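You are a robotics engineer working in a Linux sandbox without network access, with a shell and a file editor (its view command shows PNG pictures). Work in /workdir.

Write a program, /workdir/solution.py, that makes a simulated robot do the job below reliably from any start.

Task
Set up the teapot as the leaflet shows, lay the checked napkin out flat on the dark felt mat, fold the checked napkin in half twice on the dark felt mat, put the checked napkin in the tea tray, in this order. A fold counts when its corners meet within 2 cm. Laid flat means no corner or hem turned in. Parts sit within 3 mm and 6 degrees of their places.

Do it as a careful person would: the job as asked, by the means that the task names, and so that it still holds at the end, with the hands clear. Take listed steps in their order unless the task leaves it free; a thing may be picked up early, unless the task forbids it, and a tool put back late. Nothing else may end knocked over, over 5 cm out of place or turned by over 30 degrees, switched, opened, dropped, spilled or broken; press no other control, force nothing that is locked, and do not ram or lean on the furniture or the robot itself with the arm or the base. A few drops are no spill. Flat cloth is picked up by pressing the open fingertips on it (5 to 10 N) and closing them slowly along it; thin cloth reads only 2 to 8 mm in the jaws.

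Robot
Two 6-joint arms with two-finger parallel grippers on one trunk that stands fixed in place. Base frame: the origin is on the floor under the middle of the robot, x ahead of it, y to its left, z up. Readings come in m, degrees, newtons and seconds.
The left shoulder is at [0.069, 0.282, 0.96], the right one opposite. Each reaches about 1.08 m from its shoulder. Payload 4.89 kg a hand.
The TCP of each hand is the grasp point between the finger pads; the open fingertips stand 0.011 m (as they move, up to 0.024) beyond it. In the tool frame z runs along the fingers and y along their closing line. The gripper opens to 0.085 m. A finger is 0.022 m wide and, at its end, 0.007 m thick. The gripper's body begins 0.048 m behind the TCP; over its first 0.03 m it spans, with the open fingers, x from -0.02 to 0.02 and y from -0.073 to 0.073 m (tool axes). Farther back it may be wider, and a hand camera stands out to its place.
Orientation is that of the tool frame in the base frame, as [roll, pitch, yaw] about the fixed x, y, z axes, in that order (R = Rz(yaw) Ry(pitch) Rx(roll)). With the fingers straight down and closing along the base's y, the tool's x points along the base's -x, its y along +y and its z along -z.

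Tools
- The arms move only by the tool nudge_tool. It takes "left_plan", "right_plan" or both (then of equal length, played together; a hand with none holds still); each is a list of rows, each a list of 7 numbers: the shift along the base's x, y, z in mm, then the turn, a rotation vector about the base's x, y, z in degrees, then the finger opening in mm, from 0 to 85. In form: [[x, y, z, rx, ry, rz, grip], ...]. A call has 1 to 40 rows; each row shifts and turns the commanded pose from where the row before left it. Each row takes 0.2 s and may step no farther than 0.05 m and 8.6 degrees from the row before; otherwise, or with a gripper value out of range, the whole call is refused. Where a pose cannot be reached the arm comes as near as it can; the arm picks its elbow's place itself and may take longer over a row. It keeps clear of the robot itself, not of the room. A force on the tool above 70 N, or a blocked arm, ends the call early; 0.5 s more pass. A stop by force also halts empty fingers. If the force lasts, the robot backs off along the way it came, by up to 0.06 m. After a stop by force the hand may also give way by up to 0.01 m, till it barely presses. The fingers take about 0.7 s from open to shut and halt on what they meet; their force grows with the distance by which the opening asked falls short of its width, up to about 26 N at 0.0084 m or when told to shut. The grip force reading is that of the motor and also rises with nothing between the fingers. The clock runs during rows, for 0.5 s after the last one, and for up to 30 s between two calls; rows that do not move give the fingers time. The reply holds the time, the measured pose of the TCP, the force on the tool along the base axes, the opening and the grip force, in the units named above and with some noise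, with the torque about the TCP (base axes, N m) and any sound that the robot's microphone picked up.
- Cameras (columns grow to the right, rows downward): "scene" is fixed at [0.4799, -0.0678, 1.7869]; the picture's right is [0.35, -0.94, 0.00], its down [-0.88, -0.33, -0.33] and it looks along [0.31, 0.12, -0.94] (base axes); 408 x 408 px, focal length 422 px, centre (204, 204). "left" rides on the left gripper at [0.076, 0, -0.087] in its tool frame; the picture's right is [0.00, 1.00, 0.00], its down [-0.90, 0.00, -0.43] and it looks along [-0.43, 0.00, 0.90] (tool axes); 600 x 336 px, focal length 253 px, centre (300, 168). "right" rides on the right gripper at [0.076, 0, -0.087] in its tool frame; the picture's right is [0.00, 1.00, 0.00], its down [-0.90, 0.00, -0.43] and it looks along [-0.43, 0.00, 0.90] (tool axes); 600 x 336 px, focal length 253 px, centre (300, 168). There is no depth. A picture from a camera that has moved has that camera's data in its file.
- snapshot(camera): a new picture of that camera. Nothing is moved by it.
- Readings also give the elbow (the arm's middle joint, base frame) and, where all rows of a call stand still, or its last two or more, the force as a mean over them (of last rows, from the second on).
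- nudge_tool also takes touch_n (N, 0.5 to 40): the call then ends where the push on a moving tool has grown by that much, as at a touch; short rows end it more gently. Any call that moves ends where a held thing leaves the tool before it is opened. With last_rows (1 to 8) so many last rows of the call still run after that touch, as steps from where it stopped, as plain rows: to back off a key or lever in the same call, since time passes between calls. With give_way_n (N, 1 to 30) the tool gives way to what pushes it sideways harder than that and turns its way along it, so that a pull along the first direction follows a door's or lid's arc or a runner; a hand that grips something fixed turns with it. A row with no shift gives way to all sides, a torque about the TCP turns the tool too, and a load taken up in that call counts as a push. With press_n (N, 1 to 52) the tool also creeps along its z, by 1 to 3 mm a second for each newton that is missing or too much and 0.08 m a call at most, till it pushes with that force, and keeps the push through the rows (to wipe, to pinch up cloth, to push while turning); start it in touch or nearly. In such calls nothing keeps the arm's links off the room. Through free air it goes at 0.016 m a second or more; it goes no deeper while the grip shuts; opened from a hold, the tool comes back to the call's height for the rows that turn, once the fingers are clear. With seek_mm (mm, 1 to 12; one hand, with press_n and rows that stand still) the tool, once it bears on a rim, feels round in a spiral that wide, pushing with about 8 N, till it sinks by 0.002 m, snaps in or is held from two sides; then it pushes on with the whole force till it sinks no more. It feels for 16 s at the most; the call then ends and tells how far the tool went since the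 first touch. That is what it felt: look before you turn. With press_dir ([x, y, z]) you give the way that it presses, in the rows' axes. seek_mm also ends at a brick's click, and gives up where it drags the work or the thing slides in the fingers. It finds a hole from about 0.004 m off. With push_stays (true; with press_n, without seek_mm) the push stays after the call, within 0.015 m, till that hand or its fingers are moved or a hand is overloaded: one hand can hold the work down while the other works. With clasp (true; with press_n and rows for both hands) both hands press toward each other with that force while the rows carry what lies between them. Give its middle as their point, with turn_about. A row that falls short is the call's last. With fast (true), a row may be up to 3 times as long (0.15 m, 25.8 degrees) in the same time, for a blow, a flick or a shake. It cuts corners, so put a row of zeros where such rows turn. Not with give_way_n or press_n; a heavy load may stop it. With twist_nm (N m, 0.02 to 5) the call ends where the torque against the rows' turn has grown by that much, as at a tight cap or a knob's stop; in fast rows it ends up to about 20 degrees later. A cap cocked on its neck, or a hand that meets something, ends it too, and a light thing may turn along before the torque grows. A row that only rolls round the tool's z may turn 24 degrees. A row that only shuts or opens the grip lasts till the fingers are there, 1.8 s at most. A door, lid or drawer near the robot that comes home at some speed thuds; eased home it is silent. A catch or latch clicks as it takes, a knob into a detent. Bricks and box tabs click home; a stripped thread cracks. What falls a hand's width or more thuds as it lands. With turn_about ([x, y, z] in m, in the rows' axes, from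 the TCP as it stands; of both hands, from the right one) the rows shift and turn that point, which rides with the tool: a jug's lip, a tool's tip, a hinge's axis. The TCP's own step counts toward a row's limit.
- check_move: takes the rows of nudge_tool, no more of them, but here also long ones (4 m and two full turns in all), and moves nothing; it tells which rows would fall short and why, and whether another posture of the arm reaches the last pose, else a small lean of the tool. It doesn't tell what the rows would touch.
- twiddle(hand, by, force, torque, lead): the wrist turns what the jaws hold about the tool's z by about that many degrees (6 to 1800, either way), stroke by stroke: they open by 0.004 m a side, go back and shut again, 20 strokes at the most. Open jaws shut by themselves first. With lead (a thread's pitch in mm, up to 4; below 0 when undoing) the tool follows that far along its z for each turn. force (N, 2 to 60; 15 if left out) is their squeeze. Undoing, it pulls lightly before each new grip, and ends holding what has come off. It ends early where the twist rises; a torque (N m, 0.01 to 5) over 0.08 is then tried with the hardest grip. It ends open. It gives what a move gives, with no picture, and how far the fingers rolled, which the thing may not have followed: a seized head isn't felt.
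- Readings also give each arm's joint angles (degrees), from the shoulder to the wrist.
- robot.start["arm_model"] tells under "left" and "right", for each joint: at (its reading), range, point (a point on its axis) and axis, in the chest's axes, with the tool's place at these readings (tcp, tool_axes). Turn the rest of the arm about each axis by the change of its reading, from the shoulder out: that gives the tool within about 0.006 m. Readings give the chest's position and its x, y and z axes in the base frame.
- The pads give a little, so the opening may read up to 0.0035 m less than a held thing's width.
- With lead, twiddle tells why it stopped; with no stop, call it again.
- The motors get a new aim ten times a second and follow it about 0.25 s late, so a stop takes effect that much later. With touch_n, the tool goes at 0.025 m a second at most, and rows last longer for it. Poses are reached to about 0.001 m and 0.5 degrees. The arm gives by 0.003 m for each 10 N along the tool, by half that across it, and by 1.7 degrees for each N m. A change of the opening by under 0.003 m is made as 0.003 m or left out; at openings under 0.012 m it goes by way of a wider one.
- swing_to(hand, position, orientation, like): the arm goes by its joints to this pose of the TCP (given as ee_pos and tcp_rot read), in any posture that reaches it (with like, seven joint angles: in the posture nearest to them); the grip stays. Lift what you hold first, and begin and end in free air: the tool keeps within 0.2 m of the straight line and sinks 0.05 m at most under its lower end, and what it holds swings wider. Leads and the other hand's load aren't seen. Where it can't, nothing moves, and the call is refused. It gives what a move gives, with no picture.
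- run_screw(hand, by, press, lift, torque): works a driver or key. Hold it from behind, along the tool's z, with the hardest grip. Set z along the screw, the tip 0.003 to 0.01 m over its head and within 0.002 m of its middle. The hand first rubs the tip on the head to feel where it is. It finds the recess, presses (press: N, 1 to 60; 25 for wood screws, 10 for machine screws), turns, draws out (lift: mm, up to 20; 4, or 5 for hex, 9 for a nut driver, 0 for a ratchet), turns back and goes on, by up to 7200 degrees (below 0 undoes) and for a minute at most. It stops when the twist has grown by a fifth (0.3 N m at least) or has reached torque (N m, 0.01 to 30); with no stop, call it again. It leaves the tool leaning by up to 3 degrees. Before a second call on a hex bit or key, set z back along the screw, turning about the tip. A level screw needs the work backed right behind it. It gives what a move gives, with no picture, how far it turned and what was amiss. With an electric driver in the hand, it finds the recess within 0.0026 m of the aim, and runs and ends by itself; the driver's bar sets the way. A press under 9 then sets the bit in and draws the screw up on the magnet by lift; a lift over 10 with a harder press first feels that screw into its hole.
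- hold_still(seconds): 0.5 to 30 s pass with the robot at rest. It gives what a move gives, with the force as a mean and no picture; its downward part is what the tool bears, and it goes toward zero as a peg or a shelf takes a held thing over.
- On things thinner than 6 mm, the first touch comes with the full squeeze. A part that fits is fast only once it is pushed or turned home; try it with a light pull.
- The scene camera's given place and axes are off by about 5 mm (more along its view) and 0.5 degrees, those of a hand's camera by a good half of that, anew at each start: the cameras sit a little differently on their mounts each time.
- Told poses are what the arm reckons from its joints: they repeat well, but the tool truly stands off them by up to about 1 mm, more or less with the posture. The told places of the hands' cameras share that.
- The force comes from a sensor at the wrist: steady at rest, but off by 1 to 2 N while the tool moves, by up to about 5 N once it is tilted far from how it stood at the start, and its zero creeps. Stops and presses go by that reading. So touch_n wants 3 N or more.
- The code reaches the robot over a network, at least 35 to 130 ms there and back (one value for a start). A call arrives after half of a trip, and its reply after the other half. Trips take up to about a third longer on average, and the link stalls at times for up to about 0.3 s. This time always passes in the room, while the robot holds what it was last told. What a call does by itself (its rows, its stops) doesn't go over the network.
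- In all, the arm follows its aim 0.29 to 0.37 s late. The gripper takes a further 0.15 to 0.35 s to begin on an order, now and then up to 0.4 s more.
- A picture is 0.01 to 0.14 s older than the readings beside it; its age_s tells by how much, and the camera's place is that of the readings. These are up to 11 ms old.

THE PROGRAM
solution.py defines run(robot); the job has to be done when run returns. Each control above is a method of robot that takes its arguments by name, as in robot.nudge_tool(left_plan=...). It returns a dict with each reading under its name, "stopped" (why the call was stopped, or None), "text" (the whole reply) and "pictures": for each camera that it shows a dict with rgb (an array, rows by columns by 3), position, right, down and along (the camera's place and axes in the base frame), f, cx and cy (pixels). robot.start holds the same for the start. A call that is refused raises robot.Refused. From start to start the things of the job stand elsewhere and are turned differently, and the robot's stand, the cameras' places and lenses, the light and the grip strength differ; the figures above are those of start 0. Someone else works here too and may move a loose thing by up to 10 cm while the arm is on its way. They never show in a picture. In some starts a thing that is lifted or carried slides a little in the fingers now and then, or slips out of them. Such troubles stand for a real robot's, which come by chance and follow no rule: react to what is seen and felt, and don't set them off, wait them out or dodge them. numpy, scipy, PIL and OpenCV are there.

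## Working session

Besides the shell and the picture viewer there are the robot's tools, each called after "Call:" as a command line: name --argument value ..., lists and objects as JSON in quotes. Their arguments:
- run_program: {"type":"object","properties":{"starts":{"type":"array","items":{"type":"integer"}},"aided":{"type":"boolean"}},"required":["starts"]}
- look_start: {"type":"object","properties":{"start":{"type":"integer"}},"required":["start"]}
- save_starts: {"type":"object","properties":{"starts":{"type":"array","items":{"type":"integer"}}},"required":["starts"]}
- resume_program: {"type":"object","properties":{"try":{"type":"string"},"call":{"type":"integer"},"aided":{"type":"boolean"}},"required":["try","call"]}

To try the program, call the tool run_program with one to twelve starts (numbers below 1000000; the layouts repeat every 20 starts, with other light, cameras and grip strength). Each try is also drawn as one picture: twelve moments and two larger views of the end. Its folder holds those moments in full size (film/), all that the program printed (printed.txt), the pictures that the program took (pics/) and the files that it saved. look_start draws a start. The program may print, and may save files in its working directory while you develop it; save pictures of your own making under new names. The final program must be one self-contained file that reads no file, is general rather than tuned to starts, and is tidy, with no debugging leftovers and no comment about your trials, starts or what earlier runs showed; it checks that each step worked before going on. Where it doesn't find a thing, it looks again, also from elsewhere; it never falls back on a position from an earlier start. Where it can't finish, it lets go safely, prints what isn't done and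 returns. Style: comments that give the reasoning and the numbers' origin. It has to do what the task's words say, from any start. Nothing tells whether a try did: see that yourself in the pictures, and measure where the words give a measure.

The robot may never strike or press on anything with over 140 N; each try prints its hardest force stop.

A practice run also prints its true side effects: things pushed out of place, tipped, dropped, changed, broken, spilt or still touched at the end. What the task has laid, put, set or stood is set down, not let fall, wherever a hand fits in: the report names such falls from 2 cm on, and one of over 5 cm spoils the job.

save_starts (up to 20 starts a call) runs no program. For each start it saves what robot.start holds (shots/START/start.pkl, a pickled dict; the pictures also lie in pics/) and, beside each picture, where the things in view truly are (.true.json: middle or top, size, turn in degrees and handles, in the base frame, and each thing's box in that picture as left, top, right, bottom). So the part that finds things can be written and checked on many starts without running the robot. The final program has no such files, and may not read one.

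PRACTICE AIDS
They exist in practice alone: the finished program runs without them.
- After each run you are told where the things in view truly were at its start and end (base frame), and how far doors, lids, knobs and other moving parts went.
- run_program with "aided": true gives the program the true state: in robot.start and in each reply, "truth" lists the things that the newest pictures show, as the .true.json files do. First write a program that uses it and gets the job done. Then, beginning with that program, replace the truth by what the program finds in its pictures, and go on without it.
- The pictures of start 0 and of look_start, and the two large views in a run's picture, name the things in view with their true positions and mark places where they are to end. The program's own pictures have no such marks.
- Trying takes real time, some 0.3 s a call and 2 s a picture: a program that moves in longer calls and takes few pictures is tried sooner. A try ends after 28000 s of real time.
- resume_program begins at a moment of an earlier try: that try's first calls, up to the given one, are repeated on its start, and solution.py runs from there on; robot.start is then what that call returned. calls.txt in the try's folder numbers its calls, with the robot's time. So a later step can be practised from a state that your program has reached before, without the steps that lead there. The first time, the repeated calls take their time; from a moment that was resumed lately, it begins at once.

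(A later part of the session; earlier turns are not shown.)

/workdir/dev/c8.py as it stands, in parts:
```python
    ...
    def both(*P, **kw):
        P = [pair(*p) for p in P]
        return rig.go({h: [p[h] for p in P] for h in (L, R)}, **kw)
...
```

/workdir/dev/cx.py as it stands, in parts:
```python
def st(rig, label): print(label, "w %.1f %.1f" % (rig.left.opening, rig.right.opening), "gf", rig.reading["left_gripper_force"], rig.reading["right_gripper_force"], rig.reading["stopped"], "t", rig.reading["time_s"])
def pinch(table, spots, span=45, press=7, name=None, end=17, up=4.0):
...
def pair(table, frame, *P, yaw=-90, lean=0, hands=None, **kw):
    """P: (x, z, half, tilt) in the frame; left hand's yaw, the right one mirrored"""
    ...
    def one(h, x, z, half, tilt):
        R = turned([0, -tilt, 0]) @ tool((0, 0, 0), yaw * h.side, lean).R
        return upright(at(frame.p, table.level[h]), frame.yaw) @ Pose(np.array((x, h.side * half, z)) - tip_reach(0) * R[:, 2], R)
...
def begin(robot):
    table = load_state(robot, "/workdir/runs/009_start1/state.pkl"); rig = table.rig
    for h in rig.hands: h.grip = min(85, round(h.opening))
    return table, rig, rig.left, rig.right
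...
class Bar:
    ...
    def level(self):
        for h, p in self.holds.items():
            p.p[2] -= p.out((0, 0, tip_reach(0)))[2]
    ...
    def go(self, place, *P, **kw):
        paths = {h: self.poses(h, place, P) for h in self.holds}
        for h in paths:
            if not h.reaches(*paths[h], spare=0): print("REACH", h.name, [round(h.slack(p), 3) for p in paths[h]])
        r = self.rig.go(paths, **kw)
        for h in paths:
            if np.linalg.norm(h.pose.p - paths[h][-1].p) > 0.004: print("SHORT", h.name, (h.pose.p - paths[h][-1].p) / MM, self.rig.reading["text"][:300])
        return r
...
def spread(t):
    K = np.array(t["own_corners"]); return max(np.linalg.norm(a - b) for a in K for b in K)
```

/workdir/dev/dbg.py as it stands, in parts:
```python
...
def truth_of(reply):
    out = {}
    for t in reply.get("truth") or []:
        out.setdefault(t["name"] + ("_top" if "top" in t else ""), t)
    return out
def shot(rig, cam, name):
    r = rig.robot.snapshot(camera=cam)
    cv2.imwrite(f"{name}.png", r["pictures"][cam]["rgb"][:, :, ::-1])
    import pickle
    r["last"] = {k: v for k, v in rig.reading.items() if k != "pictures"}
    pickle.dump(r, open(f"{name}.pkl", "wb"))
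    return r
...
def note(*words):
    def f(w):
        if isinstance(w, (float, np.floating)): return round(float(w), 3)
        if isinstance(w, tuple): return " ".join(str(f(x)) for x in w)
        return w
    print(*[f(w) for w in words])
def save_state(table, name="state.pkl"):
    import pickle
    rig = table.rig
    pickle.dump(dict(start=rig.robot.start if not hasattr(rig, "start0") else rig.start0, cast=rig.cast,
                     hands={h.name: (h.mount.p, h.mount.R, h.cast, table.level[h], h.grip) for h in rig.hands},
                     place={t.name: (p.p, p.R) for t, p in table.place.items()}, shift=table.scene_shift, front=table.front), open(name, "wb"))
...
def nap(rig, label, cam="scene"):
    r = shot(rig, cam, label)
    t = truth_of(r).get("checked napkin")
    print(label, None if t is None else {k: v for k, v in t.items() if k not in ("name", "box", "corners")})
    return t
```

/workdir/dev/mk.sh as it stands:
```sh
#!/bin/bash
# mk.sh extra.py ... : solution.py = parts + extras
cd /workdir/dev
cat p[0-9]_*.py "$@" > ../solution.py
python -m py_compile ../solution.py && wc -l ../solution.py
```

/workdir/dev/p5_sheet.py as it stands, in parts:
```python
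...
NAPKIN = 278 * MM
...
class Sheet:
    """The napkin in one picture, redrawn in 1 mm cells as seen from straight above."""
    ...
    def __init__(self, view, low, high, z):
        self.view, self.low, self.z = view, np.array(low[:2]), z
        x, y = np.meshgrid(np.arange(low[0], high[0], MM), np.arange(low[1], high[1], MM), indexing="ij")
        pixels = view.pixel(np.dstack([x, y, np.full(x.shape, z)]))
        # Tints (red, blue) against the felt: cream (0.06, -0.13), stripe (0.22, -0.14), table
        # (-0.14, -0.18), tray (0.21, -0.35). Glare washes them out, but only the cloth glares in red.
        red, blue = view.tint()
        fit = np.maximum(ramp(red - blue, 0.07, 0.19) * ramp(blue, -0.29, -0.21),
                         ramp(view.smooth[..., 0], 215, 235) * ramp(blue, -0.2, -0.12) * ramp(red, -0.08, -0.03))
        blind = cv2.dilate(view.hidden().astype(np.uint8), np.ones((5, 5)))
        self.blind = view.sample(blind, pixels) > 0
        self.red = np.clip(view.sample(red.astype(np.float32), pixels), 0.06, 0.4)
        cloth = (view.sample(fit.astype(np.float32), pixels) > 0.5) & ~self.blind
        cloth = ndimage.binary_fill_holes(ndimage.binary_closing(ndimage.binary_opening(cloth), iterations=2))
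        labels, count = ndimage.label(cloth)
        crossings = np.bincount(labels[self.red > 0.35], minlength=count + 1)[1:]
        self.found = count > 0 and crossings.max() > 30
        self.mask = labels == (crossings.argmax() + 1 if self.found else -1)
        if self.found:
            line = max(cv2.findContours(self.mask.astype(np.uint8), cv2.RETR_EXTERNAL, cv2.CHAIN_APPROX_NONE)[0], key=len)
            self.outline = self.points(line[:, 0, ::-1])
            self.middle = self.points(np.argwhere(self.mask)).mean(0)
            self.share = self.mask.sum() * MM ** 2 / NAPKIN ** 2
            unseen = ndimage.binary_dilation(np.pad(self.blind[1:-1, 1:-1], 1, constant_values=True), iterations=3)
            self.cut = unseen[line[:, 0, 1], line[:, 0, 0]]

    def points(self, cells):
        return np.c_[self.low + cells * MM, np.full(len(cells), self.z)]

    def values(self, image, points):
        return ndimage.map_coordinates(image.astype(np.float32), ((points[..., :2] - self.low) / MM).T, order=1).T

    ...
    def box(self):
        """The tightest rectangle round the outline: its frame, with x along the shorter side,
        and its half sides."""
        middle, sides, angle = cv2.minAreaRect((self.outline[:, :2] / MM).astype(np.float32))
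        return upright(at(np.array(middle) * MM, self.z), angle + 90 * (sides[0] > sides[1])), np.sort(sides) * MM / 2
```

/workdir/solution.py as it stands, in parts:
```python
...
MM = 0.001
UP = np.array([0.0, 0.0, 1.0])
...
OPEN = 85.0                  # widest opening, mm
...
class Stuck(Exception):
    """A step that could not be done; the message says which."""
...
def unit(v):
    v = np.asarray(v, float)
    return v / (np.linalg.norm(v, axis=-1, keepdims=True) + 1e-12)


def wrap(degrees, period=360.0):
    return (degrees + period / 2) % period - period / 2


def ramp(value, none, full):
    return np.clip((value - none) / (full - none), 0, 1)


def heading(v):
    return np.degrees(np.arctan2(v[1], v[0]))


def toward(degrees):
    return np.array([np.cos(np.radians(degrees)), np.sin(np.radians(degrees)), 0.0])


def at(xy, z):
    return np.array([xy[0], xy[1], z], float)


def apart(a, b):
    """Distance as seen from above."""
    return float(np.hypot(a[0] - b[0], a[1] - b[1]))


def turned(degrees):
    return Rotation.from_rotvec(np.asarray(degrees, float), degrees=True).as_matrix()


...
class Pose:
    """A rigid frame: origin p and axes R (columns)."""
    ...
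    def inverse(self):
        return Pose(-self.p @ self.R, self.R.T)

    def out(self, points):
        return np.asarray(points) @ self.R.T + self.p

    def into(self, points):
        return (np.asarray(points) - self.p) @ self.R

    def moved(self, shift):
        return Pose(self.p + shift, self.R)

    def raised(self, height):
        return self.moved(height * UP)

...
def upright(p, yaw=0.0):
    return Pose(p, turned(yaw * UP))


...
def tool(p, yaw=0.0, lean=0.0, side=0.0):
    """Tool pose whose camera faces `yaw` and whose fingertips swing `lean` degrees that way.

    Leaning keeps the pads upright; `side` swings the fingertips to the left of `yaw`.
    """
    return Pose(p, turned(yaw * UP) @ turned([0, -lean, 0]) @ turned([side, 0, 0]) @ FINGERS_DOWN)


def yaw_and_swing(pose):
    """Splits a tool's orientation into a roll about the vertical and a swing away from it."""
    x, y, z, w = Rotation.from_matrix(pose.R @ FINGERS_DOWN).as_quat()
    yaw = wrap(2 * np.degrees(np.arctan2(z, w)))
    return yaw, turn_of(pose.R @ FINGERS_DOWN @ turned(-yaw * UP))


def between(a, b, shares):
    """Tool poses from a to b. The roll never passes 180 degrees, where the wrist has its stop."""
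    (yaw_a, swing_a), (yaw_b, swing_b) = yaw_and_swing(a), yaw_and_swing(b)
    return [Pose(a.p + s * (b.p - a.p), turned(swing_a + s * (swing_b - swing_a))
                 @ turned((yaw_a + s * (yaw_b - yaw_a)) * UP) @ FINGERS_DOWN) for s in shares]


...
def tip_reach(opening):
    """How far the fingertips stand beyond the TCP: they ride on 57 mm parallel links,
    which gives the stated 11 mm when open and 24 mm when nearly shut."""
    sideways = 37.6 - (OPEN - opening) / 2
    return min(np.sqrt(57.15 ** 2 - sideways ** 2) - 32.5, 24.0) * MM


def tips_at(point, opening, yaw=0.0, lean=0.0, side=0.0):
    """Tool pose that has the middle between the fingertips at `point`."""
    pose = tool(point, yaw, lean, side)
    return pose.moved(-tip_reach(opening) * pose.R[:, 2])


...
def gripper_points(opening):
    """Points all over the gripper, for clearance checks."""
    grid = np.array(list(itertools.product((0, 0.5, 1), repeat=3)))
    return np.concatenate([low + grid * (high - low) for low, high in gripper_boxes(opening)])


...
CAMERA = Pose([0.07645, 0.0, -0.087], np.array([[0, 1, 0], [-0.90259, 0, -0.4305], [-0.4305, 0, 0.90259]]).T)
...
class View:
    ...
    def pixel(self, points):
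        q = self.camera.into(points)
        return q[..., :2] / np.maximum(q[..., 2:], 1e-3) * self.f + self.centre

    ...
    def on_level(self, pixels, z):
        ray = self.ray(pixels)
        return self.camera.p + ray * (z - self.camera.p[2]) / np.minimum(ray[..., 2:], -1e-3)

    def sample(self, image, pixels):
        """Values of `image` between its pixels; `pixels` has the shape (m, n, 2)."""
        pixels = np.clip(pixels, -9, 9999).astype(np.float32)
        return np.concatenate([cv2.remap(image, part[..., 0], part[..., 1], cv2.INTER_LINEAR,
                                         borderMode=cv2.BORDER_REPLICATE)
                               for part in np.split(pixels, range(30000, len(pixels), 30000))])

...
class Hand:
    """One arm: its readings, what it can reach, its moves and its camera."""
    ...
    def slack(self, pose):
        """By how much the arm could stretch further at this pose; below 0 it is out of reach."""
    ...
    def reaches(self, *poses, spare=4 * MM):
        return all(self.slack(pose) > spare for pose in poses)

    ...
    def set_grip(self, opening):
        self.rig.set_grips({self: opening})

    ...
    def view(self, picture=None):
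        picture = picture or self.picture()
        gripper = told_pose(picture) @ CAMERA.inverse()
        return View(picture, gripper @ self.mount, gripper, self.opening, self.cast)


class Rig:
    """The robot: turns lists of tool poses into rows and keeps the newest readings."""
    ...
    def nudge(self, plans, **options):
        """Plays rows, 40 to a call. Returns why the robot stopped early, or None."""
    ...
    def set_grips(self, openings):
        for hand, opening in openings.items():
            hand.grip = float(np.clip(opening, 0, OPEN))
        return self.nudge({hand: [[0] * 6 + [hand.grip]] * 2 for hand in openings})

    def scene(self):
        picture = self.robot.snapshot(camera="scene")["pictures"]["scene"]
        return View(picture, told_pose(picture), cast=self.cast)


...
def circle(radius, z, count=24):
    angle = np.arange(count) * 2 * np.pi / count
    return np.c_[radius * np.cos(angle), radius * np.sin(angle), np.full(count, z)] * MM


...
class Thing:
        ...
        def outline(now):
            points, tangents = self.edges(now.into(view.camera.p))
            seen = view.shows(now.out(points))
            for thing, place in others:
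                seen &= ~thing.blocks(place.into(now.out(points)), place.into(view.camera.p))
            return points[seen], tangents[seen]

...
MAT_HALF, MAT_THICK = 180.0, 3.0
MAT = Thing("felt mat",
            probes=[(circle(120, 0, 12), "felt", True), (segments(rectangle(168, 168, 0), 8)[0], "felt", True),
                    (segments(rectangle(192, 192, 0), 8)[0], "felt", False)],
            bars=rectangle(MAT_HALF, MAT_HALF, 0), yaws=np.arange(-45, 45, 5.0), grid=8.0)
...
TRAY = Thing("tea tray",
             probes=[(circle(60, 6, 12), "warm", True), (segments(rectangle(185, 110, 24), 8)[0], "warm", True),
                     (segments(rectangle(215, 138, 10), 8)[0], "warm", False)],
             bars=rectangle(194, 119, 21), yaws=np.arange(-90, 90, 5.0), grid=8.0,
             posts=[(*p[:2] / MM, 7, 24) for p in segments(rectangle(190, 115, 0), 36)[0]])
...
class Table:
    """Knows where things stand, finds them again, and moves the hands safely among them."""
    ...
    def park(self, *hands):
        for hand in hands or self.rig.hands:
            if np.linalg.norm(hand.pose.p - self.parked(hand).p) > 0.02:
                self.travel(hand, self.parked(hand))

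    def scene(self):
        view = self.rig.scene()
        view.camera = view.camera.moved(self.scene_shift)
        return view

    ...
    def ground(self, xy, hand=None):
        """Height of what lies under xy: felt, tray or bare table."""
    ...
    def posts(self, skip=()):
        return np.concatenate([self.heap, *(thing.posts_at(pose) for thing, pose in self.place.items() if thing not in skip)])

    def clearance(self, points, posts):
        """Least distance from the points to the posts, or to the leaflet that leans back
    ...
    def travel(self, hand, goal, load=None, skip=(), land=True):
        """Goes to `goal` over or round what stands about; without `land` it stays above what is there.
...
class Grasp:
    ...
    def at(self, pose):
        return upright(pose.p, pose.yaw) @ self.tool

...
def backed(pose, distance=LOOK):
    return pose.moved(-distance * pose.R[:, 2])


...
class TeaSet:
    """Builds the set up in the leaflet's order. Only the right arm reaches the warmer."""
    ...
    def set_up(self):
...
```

View /workdir/v/a.png

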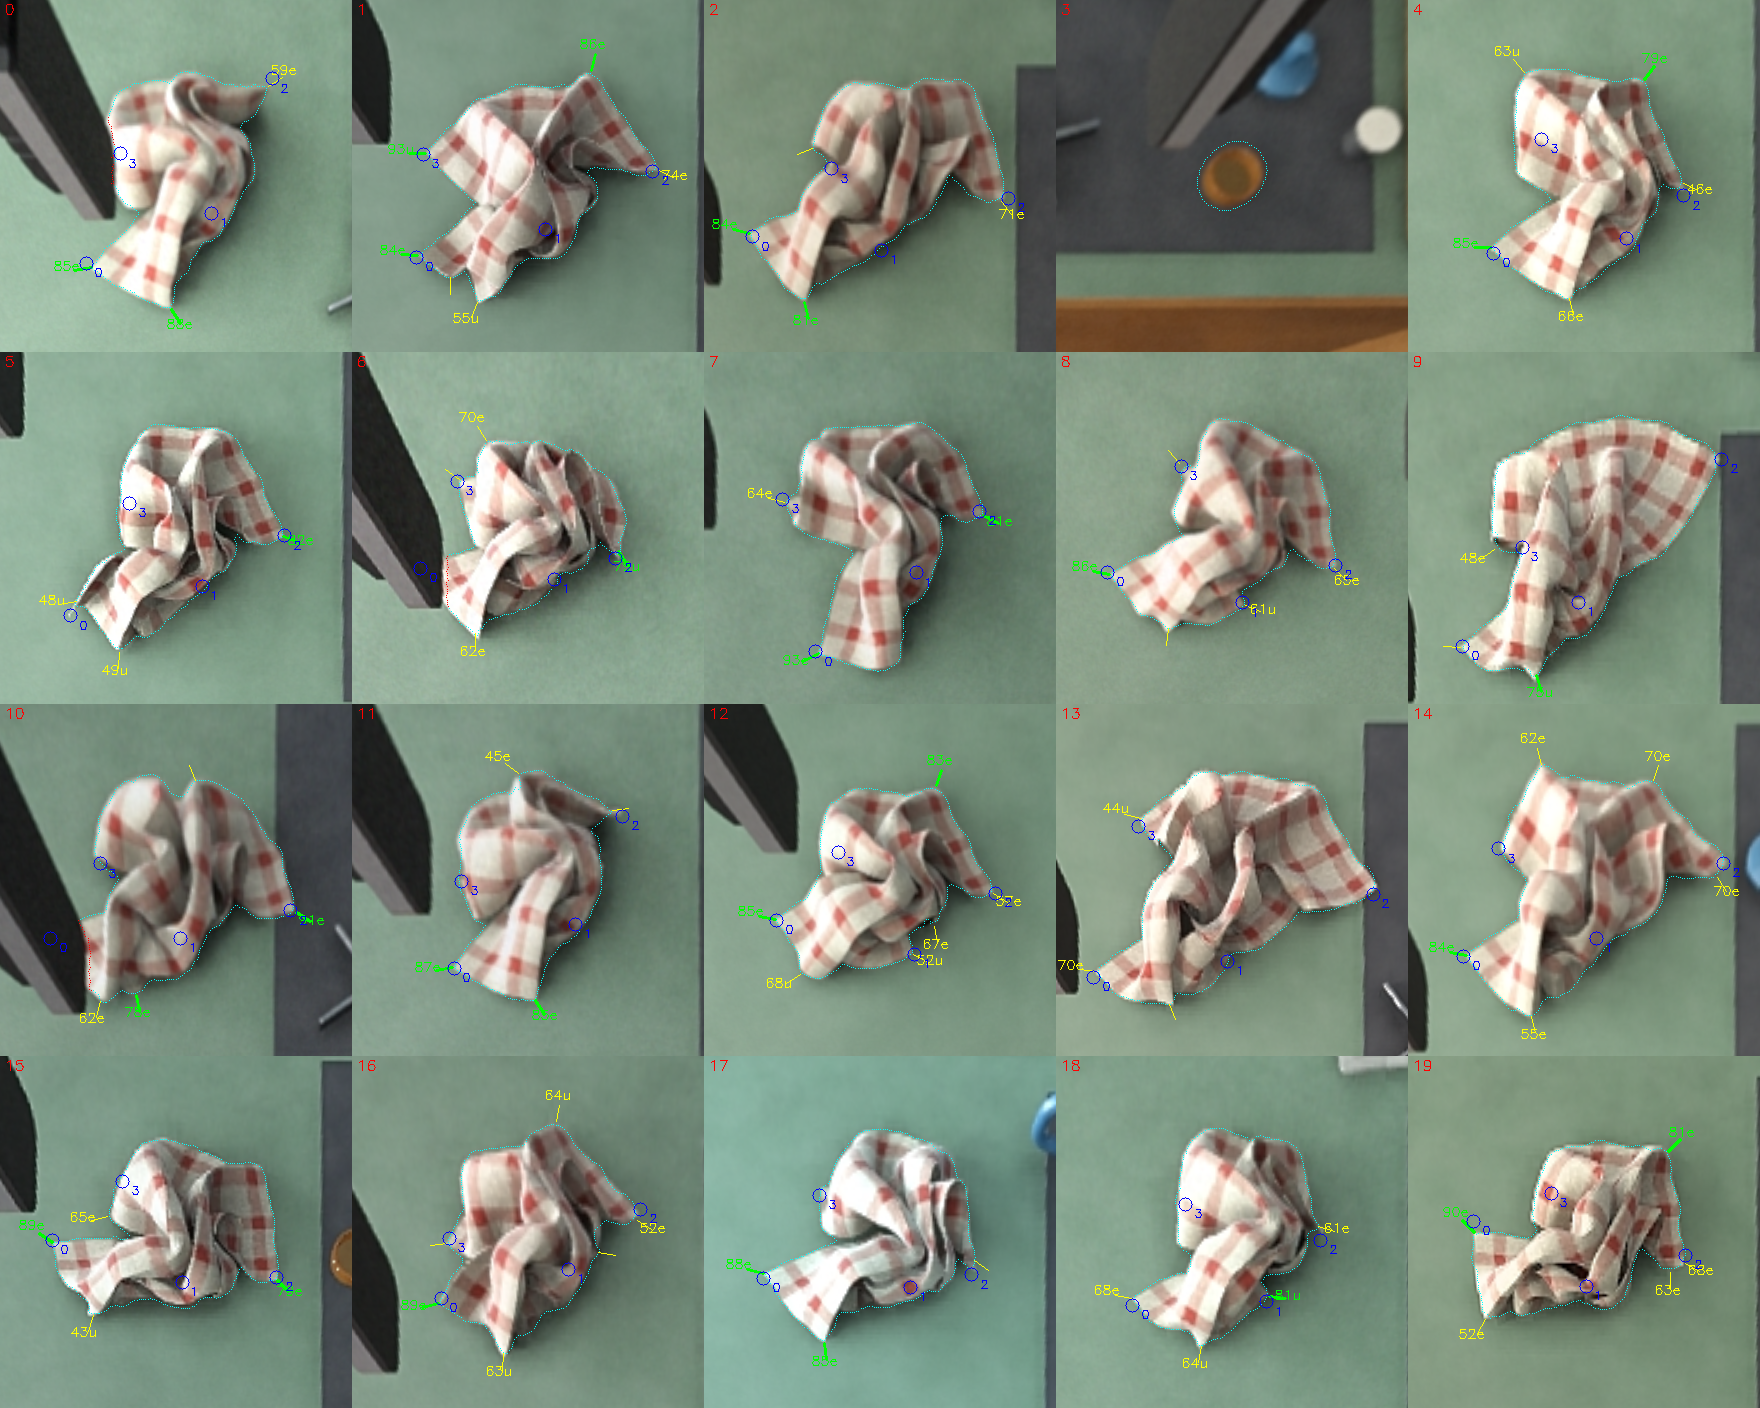

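```bash
cd /workdir/dev; python - <<'EOF'
s=open('p5_sheet.py').read()
s=s.replace('''        crossings = np.bincount(labels[self.red > 0.35], minlength=count + 1)[1:]
        self.found = count > 0 and crossings.max() > 30
        self.mask = labels == (crossings.argmax() + 1 if self.found else -1)
''','''        # Only the napkin has both cream and deep red in it.
        cream, crossings = (np.bincount(labels[part], minlength=count + 2)[1:] for part in (self.red < 0.12, self.red > 0.3))
        likeness = np.minimum(cream / 10, crossings)
        self.found = likeness.max() > 60
        self.mask = labels == likeness.argmax() + 1
''')
open('p5_sheet.py','w').write(s)
EOF
cat > p6_napkin.py <<'EOF'


# ---------------------------------------------------------------- handling the napkin

class Setback(Exception):
    """The napkin got away or does not lie as it should; it is put down and looked at anew."""


def tips(hand):
    return hand.pose.out((0, 0, tip_reach(hand.opening)))


def tilted(pose, degrees, yaw):
    """A shut tool's pose swung about its fingertips, so that they point `degrees` more toward `yaw`."""
    tip = pose.out((0, 0, tip_reach(0)))
    R = turned(-degrees * toward(yaw + 90)) @ pose.R
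    return Pose(tip - tip_reach(0) * R[:, 2], R)


class Napkin:
    """Flattens, folds and stows the napkin.

    A grip on cloth bears under 3 N, so nothing is pulled taut by force: the hands keep to
    distances that the cloth is known to span.
    """

    def __init__(self, table):
        self.table, self.rig = table, table.rig
        self.left, self.right = self.hands = table.rig.hands
        self.mat = table.place[MAT]

    # -- looking

    def sheet(self, view, middle, radius, hand=None):
        low = np.maximum(middle[:2] - radius, (self.table.front, -np.inf))
        high = np.minimum(middle[:2] + radius, (self.mat.p[0] + (MAT_HALF + 70) * MM, np.inf))
        return Sheet(view, low, high, self.table.ground(middle, hand) + 2 * MM)

    def find(self):
        """Where the napkin lies, from the scene camera or else from the hands' cameras."""
        self.table.park()
        sheet = self.sheet(self.table.scene(), self.mat.p, 0.75)
        for aside in (0, 0.35, -0.3):
            if not sheet.found:
                sheet = self.look(self.mat.p + (0, aside, 0))
        if not sheet.found:
            raise Stuck("the napkin is not to be seen")
        return sheet.middle

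    def look(self, middle, height=0.42, hand=None):
        """The napkin from above; the fingers leave 0.8 times the camera's height free."""
        def pose(lean):
            eye = at(middle, self.mat.p[2] + height) - height * np.tan(np.radians(14 + lean)) * toward(0)
            return tool(eye - tool((0, 0, 0), 0, lean).out(CAMERA.p), 0, lean)

        if hand is None:
            hand = max(self.hands, key=lambda hand: hand.slack(pose(0)))
            self.table.park(*(other for other in self.hands if other is not hand))
        hand.grip = OPEN
        self.table.travel(hand, next((pose(lean) for lean in (-8, 0, 10) if hand.reaches(pose(lean))), pose(20)))
        hand.set_grip(OPEN)
        sheet = self.sheet(hand.view(), middle, 0.35, hand)
        seen("look", sheet)
        return sheet

    def survey(self):
        sheet = self.look(self.find())
        if not sheet.found:
            raise Setback("the napkin is not where it was")
        return sheet

    # -- gripping

    def holds(self, hand):
        """Empty jaws read 0, a pinched single layer about 2 mm."""
        return hand.grip == 0 and hand.opening > 0.8

    def pinch_pose(self, hand, point, yaw, span):
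        """The most upright pose with the open fingertips round `point` that the hand reaches, or None."""
        azimuth = heading(point - hand.base) + 10 * hand.side
        yaw = azimuth + np.clip(wrap(yaw - azimuth), -150, 150)  # the wrist's stop
        away = 1 if abs(yaw - azimuth) < 90 else -1
        for lean in range(0, 31, 5):
            pose = tips_at(at(point, self.table.ground(point, hand) + 11 * MM * np.sin(np.radians(lean))), span, yaw, away * lean)
            if hand.reaches(pose, pose.raised(0.08)) and \
                    self.table.clearance(pose.out(gripper_points(span)), self.table.posts()) > 3 * MM:
                return pose
        return None

    def pinch(self, poses, span, press=7.0, still=None):
        """Presses the open fingertips on the cloth and closes them along it.

        `still` gives for a hand the direction of the finger that is to stay where it is. The
        last 17 mm are closed lifted: fingers that rub on the felt never reach their full squeeze.
        """
        self.rig.set_grips({hand: span for hand in poses})
        self.rig.go({hand: [pose.raised(max(hand.pose.p[2] - pose.p[2], 0.05)), pose.raised(0.05)]
                     for hand, pose in poses.items()})
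        self.rig.go({hand: [pose.raised(4 * MM)] for hand, pose in poses.items()}, speed=0.08, rest=1)
        widths = np.linspace(span, 17, int((span - 17) / 4) + 1)
        plans = {}
        for hand, pose in poses.items():
            drift = pose.R[:, 1] * np.sign(pose.R[:, 1] @ still[hand]) if still else np.zeros(3)
            plans[hand] = [[0] * 6 + [span]] * 5 + [[*drift * (widths[0] - widths[1]) / 2, 0, 0, 0, width]
                                                    for width in widths[1:]] + [[0] * 6 + [17]] * 3
            hand.grip = 0
        self.rig.nudge(plans, press_n=press, press_dir=[0, 0, -1])
        self.rig.nudge({hand: [[0, 0, 4, 0, 0, 0, 17], [0] * 6 + [17]] for hand in poses})
        self.shut(*poses)
        return all(self.holds(hand) for hand in poses)

    def shut(self, *hands):
        for _ in range(2):  # a call ends early when one of two hands comes up empty
            if not self.rig.nudge({hand: [[0] * 7] for hand in hands}):
                break
        note("shut", [(hand.name, round(hand.opening, 1), self.rig.reading[hand.name + "_gripper_force"]) for hand in hands])

    def take_corner(self, hand, corner, slack=None):
        """Pinches a corner into a ridge along its diagonal, after a look from close by.

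        `slack` points along a hem that the other hand holds: the finger on that side stays put.
        """
        for span, inset, press in ((45, 26, 7), (55, 32, 10), (45, 20, 10)):
            pose = self.pinch_pose(hand, corner.p + inset * MM * corner.inward, heading(corner.inward), span)
            if pose is None:
                break
            hand.set_grip(OPEN)
            self.table.travel(hand, pose.raised(0.08))
            sheet = self.sheet(hand.view(), corner.p, 0.12, hand)
            seen("close", sheet)
            near = [other for other in sheet.corners() if apart(other.p, corner.p) < 0.03] if sheet.found else []
            if near:
                corner = max(near, key=lambda other: other.score - apart(other.p, corner.p) / 0.03)
            elif sheet.values(sheet.mask, (corner.p + inset * MM * corner.inward)[None])[0] < 0.5:
                break
            pose = self.pinch_pose(hand, corner.p + inset * MM * corner.inward, heading(corner.inward), span) or pose
            if self.pinch({hand: pose}, span, press, None if slack is None else {hand: slack}):
                return corner
            self.let_go(hand)
        raise Setback("a corner could not be pinched up")

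    def carry(self, paths, speed=0.12, **how):
        """Moves the hands that hold the napkin, and makes sure that they still do."""
        for hand, path in paths.items():
            if not hand.reaches(*path, spare=0):
                note("REACH", hand.name, [round(hand.slack(p), 3) for p in path])
        stopped = self.rig.go(paths, speed=speed, rest=1, **how)
        if stopped or not all(self.holds(hand) for hand in paths):
            note("lost", stopped, [hand.opening for hand in self.hands])
            raise Setback("the napkin slipped")

    def let_go(self, *hands, opening=40):
        self.rig.nudge({hand: [[0] * 6 + [width] for width in (*range(14, opening, 7), opening, opening)] for hand in hands})
        for hand in hands:
            hand.grip = opening
        self.rig.go({hand: [backed(hand.pose, 0.06)] for hand in hands}, speed=0.08)

    def put_down(self):
        """Sets down whatever the hands still hold, over the mat's left half, and lets go."""
        holding = [hand for hand in self.hands if self.holds(hand)]
        idle = [hand for hand in self.hands if hand not in holding]
        if idle:
            self.let_go(*idle)
            self.table.park(*idle)
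        for hand in holding if len(holding) == 1 and tips(holding[0])[2] > self.mat.p[2] + 0.03 else ():
            low = tips_at(at(self.mat.p + (-0.08, 0.06, 0), self.table.level[hand] + 0.02), 0, yaw_and_swing(hand.pose)[0])
            hand.go(low.moved(0.04 * toward(0)).raised(max(hand.pose.p[2] - low.p[2], 0.2)), low, speed=0.12)
        if len(holding) == 2:
            self.rig.go({hand: [hand.pose.raised(min(0, self.mat.p[2] + 0.02 - tips(hand)[2]))] for hand in holding}, speed=0.08)
        if holding:
            self.let_go(*holding)

    # -- laying it flat

    def is_flat(self, sheet):
        """A full square with four true corners, on the mat; a turned-in hem or corner leaves a gap."""
        frame, half = sheet.box()
        gap = (half - np.abs(frame.into(sheet.outline)[:, :2])).min(1).max()
        inside = np.abs(self.mat.into(sheet.outline)[:, :2]).max() < (MAT_HALF + 2) * MM
        corners = sum(corner.true for corner in sheet.corners())
        note("flat?", sheet.share, half * 2, gap, inside, corners, frame.yaw, sheet.cut.sum())
        return sheet.share > 0.96 and half[0] > NAPKIN / 2 - 4 * MM and gap < 14 * MM and inside and corners == 4

    def hem(self, sheet):
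        """Two neighbouring true corners (left, right) that the hands can take side by side, or None."""
        pairs = []
        for a, b in itertools.permutations([corner for corner in sheet.corners() if corner.true], 2):
            line = a.p - b.p
            askew = max(abs(abs(wrap(heading(a.inward) - heading(-line))) - 45), abs(abs(wrap(heading(b.inward) - heading(line))) - 45))
            poses = [self.pinch_pose(hand, corner.p + 0.026 * corner.inward, heading(corner.inward), 45)
                     for hand, corner in zip(self.hands, (a, b))]
            if a.even != b.even and 0.22 < apart(a.p, b.p) < 0.3 and abs(heading(line) - 90) < 50 and all(poses) \
                    and np.cross(line, a.inward)[2] * np.cross(line, b.inward)[2] > 0 and askew < 35:
                pairs.append((askew / 20 + abs(apart(a.p, b.p) - NAPKIN) / 0.02 + (a.p[0] + b.p[0]) / 0.4, a, b))
        return min(pairs, key=lambda pair: pair[0])[1:] if pairs else None

    def flatten(self):
        """Lays the napkin out by one hem after another; the part that trails always comes out smooth."""
        for _ in range(8):
            sheet = self.survey()
            if self.is_flat(sheet):
                return sheet
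            hem = self.hem(sheet)
            if hem:
                a = self.take_corner(self.left, hem[0], hem[1].p - hem[0].p)
                self.take_corner(self.right, hem[1], a.p - hem[1].p)
                self.lay(1 if a.inward @ np.cross(a.p - hem[1].p, UP) > 0 else -1, 45, 0.218)
            else:
                self.lay(-1, 0, self.take_two(sheet))
        raise Stuck("the napkin does not lie flat")

    def take_two(self, sheet):
        """Gets two corners of a crumpled napkin into the hands; returns how far apart they may be.

        Hung from a corner and drawn out on the table it makes a kite, with the next two
        corners a hem's length from the head.
        """
        def reached(hand, corner):
            return self.pinch_pose(hand, corner.p + 0.026 * corner.inward, heading(corner.inward), 45) is not None

        corners = [corner for corner in sheet.corners() if reached(self.left, corner)]
        if not corners:
            self.fetch(sheet)
        self.table.park(self.right)
        # What sticks out farthest is more often a corner than a fold.
        self.take_corner(self.left, max(corners, key=lambda corner: corner.score + apart(corner.p, sheet.middle) / 0.3))
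        for yaw in (-90, 0, 90):  # each turn of the wrist lays another side up
            self.draw_out(yaw)
            head = tips(self.left)
            sheet = self.look(head - 0.27 * toward(90), 0.34, self.right)
            corners = [corner for corner in (sheet.corners() if sheet.found else ())
                       if corner.true and 0.2 < apart(corner.p, head) < 0.285 and reached(self.right, corner)]
            if corners:
                self.carry({self.left: [self.left.pose.moved(-0.025 * toward(90))]})
                corner = self.take_corner(self.right, corners[0])
                return min(apart(corner.p, head) - 0.035, 0.218)
            self.table.park(self.right)
        raise Setback("no second corner shows")

    def fetch(self, sheet):
        """Brings the napkin onto the mat from where the left hand cannot get at it."""
        inner = ndimage.distance_transform_edt(sheet.mask)
        point = sheet.points(np.argwhere(inner == inner.max()))[0]
        for hand in self.right, self.left:
            pose = self.pinch_pose(hand, point, heading(point - hand.base), 55)
            if pose:
                self.table.park(*(other for other in self.hands if other is not hand))
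                self.table.travel(hand, pose.raised(0.08))
                if self.pinch({hand: pose}, 55):
                    self.carry({hand: [hand.pose.moved((-0.05, 0, 0.25))]})
                raise Setback("the napkin lay out of reach")
        raise Stuck("no hand reaches the napkin")

    def draw_out(self, yaw):
        """Hangs the napkin from the left hand and lays it along the table's front, its head to the left."""
        hand = self.left

        def pose(y, height, tilt):
            point = (self.table.front + 0.12, hand.base[1] + y, self.table.level[hand] + height)
            return tilted(tips_at(point, 0, yaw), tilt, -90)

        start = hand.pose
        self.carry({hand: [start.raised(0.08), between(start, pose(-0.3, 0.4, 0), [0.6])[0].raised(0.15), pose(-0.52, 0.4, 20)]})
        self.carry({hand: [pose(-0.5, 0.36, 20), pose(-0.36, 0.27, 20), pose(-0.17, 0.05, 20), pose(-0.08, 0.015, 20)]})

    def lay(self, way, splay, spacing):
        """Hangs the napkin from both hands and lays it on the mat, trailing toward x times `way`.

        splay: the angle between the held hem and the pinched ridges.
        """
        def poses(*stops):
            paths = {}
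            for hand in self.hands:
                paths[hand] = []
                for x, height, narrow in stops:
                    point = at(self.mat.p + (way * x - 0.014, hand.side * (spacing - narrow) / 2, 0), self.table.level[hand] + height)
                    pose = tips_at(point, 0, -hand.side * (90 - way * splay))
                    least = 40 * ramp(point[0] - self.mat.p[0], -0.1, 0.15) * (height > 0.1)
                    paths[hand].append(next((tilted(pose, tilt, 0) for tilt in np.arange(least, 50, 5)
                                             if hand.reaches(tilted(pose, tilt, 0), tilted(pose, tilt, 0).raised(0.05))), pose))
            return paths

        inward = unit(at(tips(self.right) - tips(self.left), 0)) * 0.012
        self.carry({hand: [hand.pose.moved(hand.side * inward + 0.06 * UP)] for hand in self.hands}, speed=0.08)
        self.carry(poses((0, 0.28, 0.03), (0.18, 0.28, 0)))
        self.carry(poses((0.165, 0.25, 0), (0.075, 0.18, 0), (-0.075, 0.04, 0), (-0.11, 0.012, 0), (-0.112, 0.003, 0)))
        if splay:
            # The pinch in reverse: pressed on the cloth, the fingers smooth their ridges out.
            outward = {hand: unit((-way, hand.side, 0)) for hand in self.hands}
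            self.rig.nudge({hand: [[0] * 7] * 4 + [[*outward[hand] * step / 2, 0, 0, 0, width] for step, width in
                                                   zip([13] + [4] * 8 + [0, 0], [*range(13, 46, 4), 45, 45])] for hand in self.hands},
                           press_n=4, press_dir=[0, 0, -1])
            for hand in self.hands:
                hand.grip = 45
            self.rig.go({hand: [backed(hand.pose, 0.06)] for hand in self.hands}, speed=0.08)
        else:
            self.let_go(*self.hands)

    # -- folding

    def drape(self, middle, yaw):
        """Lifts the ridge that the hands hold, so that the two halves hang against each other, and
        lays them round `middle`, trailing toward `yaw`."""
        ends = [tips(hand) for hand in self.hands]
        bar = upright(np.mean(ends, axis=0), heading(ends[0] - ends[1]) - 90)
        holds = {hand: bar.inverse() @ hand.pose.raised(bar.p[2] - end[2]) for hand, end in zip(self.hands, ends)}

        def poses(place, *stops):
            return {hand: [upright(at(place.p, self.table.level[hand]), place.yaw)
                           @ Pose((x, 0, height), turned([0, -tilt, 0])) @ hold for x, height, tilt in stops]
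                    for hand, hold in holds.items()}

        place = upright(middle, yaw)
        self.carry(poses(bar, (0, 0.06, 0)), speed=0.08)
        self.carry(poses(upright((bar.p + middle) / 2, (bar.yaw + yaw) / 2), (0.02, 0.16, 15)), speed=0.1)
        self.carry(poses(place, (0.13, 0.15, 40)), speed=0.1)
        self.carry(poses(place, (0.12, 0.12, 45), (0.005, 0.025, 50), (-0.05, 0.01, 50)), speed=0.1)
        # The lower fingers lie under the fold: they stay down while the jaws open, then slide out.
        for hand in self.hands:
            hand.grip = 16
        self.rig.go({hand: [hand.pose.raised(6 * MM)] for hand in self.hands}, rest=4)
        self.rig.go({hand: [backed(hand.pose, 0.04)] for hand in self.hands}, speed=0.05)
        self.rig.go({hand: [hand.pose.raised(0.07)] for hand in self.hands})

    def folded(self, middle, length, width, height):
        """Looks at the folded napkin. Layers that are off by d widen its outline by d / 2 or more."""
        sheet = self.look(middle, height)
        if not sheet.found or sheet.cut.any():
            sheet = self.survey()
        frame, half = sheet.box()
        note("folded?", half * 2, sheet.share, frame.yaw, frame.p)
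        if not np.all(np.abs(2 * half - (width, length) - 2 * MM) < 10 * MM) or sheet.share < 0.95 * length * width / NAPKIN ** 2:
            raise Setback("the corners do not meet")
        return sheet

    def fold_once(self, sheet):
        """Pinches the middles of the side hems. The fold is laid aslant, so that the hands can
        stand side by side along the next one."""
        corners = [corner.p for corner in sheet.corners()[:4]]
        corners.sort(key=lambda point: -point[1])
        ends = np.mean(corners[:2], axis=0), np.mean(corners[2:], axis=0)
        poses = {hand: self.pinch_pose(hand, end + 0.018 * unit(other - end), heading(other - end), 45)
                 for hand, end, other in zip(self.hands, ends, ends[::-1])}
        for hand, pose in poses.items():
            self.table.travel(hand, pose.raised(0.1))
        if not self.pinch(poses, 45):
            raise Setback("a hem could not be pinched up")
        middle = self.mat.p + (-0.015, 0.02, 0)
        self.drape(middle, SLANT)
        return self.folded(middle, NAPKIN, NAPKIN / 2, 0.36)

    def fold_twice(self, sheet):
        """Fingertips on top move only the top layer, but astride the fold they move both. So the
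        right hand raises a ridge there, and the left one clamps its far end without pressing."""
        frame, half = sheet.box()
        across = frame.R[:, 0] * np.sign(frame.R[:, 0] @ toward(SLANT))
        pose = self.pinch_pose(self.right, frame.p - (half[0] - 4 * MM) * across, heading(across), 52)
        self.table.park(self.left)
        self.table.travel(self.right, pose.raised(0.08))
        if not self.pinch({self.right: pose}, 52, press=5):
            raise Setback("the fold could not be pinched up")
        low = self.right.pose
        self.carry({self.right: [low.raised(0.04), low.raised(0.015)]}, speed=0.06)
        pose = tips_at(at(tips(self.right) + 0.102 * across, self.table.level[self.left] + 0.01), 0, heading(-across), 20)
        self.left.set_grip(55)
        self.table.travel(self.left, backed(pose, 0.06).moved(0.1 * toward(90)))
        self.left.go(backed(pose, 0.06))
        self.left.go(pose, speed=0.08, rest=1)
        seen("clamp", self.sheet(self.left.view(), frame.p, 0.2, self.left))
        self.rig.nudge({self.left: [[0] * 6 + [width] for width in range(49, 12, -6)]})
        self.left.grip = 0
        self.shut(self.left)
        middle = self.mat.p + (0.0, -0.04, 0)
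        self.drape(middle, 0)
        return self.folded(middle, NAPKIN / 2, NAPKIN / 2, 0.26)

    # -- into the tray

    def stow(self, sheet):
        """Draws the napkin over the rim by the corner where all four layers are joined. Its loose
        corners trail all the way, so none gets turned under."""
        hand, tray = self.right, self.table.place[TRAY].p
        frame, half = sheet.box()
        corner = min((frame.out((x * half[0], y * half[1], 0)) for x in (1, -1) for y in (1, -1)), key=lambda p: p[0] + p[1])
        inward = unit(frame.p - corner)
        pose = self.pinch_pose(hand, corner + 0.022 * inward, heading(inward), 66)
        self.table.park(self.left)
        self.table.travel(hand, pose.raised(0.08))
        if not self.pinch({hand: pose}, 66, press=4):
            raise Setback("the folded napkin could not be pinched up")

        def stop(x, y, height, yaw):
            return tips_at(at(tray + (x, y, 0), self.table.ground(tray, hand) + height), 0, yaw, 20)

        self.carry({hand: [hand.pose.moved(0.04 * UP - 0.02 * inward), stop(-0.07, 0.115, 0.05, 65), stop(-0.06, -0.05, 0.05, 85)]}, speed=0.06)
        seen("stow", self.sheet(hand.view(), tray, 0.2, hand))
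        self.carry({hand: [stop(-0.08, -0.07, 0.035, 70), stop(-0.135, -0.07, 0.012, 45), stop(-0.14, -0.07, 0.007, 45)]}, speed=0.06)
        self.let_go(hand, opening=50)
        self.folded(tray + (-0.08, -0.01, 0), NAPKIN / 2, NAPKIN / 2, 0.28)

    def finish(self):
        for _ in range(8):
            try:
                return self.stow(self.fold_twice(self.fold_once(self.flatten())))
            except Setback as setback:
                print("starting on the napkin again:", setback)
                self.put_down()
        raise Stuck("the napkin is not folded and in the tray")


SLANT = 52.0
EOF
cat >> dbg.py <<'EOF'
_seen = [0]
_RIG = []
_snap0 = Hand.picture
def _picture(self):
    r = self.rig.robot.snapshot(camera=self.name); _RIG[:] = [r, self.rig]
    return r["pictures"][self.name]
Hand.picture = _picture
def seen(label, sh):
    import pickle
    _seen[0] += 1; name = "%02d%s" % (_seen[0], label)
    r, rig = _RIG
    t = truth_of(r).get("checked napkin")
    v = sh.view; c = sh.middle if sh.found and label != "close" else at(sh.low + np.array(sh.mask.shape) * MM / 2, sh.z)
    half = 200 if label != "close" else 100; sc = 200 / half
    s = np.arange(-half, half, 1 / sc) * MM
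    X, Y = np.meshgrid(-s, -s, indexing="ij")
    im = v.sample(v.rgb, v.pixel(np.dstack([c[0] + X, c[1] + Y, 0 * X + sh.z])))[:, :, ::-1].copy()
    def px(q): return (int((c[1] - q[1] + half * MM) / MM * sc), int((c[0] - q[0] + half * MM) / MM * sc))
    if sh.found:
        for p, cut in zip(sh.outline[::3], sh.cut[::3]): cv2.circle(im, px(p), 0, (0, 0, 255) if cut else (255, 255, 0), -1)
        for k in sh.corners():
            col = (0, 255, 0) if k.true else (0, 255, 255)
            cv2.line(im, px(k.p), px(k.p - 0.015 * k.inward), col, 2 if k.true else 1)
            if k.score > 0.4: cv2.putText(im, "%d%s" % (k.score * 100, "e" if k.even else "u"), px(k.p - 0.02 * k.inward + (0, 0.015, 0)), 0, 0.45, col, 1)
    if t and "own_corners" in t:
        K = np.array(t["own_corners"])
        for k, p in enumerate(K):
            q = v.on_level(v.pixel(p), sh.z); cv2.circle(im, px(q), 7, (255, 0, 0), 1); cv2.putText(im, str(k), px(q + (-0.012, -0.008, 0)), 0, 0.4, (255, 0, 0), 1)
        D = np.linalg.norm(K[:, None] - K, axis=2) / MM
        print(name, "t", rig.reading["time_s"], "open", t["lies_open"], "top", t["top_z"], "K", (K * 1000).round().astype(int).tolist(), "near", np.sort(D, 1)[:, 1].max().round(), "all", D.max().round())
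    cv2.imwrite(name + ".png", im)
    pickle.dump(dict(rgb=v.rgb, f=v.f, c=v.centre, cam=(v.camera.p, v.camera.R), grip=None if v.gripper is None else (v.gripper.p, v.gripper.R), opening=v.opening, cast=v.cast, low=sh.low, shape=sh.mask.shape, z=sh.z, t=t), open(name + ".pkl", "wb"))
EOF
cat > e7.py <<'EOF'
def run(robot):
    rig = Rig(robot); table = Table(rig); table.survey()
    try:
        TeaSet(table).set_up()
        save_state(table)
        print("TEA DONE", rig.reading["time_s"])
        Napkin(table).finish()
        print("ALL DONE")
    except Stuck as e:
        print("STUCK", e)
    table.park()
EOF
cat > c23.py <<'EOF'
def run(robot):
    table, rig, L, R = begin(robot)
    n = Napkin(table)
    try:
        n.stow(n.fold_twice(n.fold_once(n.flatten())))
    except (Stuck, Setback) as e:
        print("STUCK", e)
EOF
./mk.sh dbg.py cx.py c23.py; grep -n "^def tips\|^def pinch\|^def pair" ../solution.py
```

```text
1905 ../solution.py
135:def tips_at(point, opening, yaw=0.0, lean=0.0, side=0.0):
1328:def tips(hand):
1813:def pinch(table, spots, span=45, press=7, name=None, end=17, up=4.0):
1844:def pair(table, frame, *P, yaw=-90, lean=0, hands=None, **kw):
1868:def tips(h): return h.pose.out((0, 0, tip_reach(h.opening)))
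```

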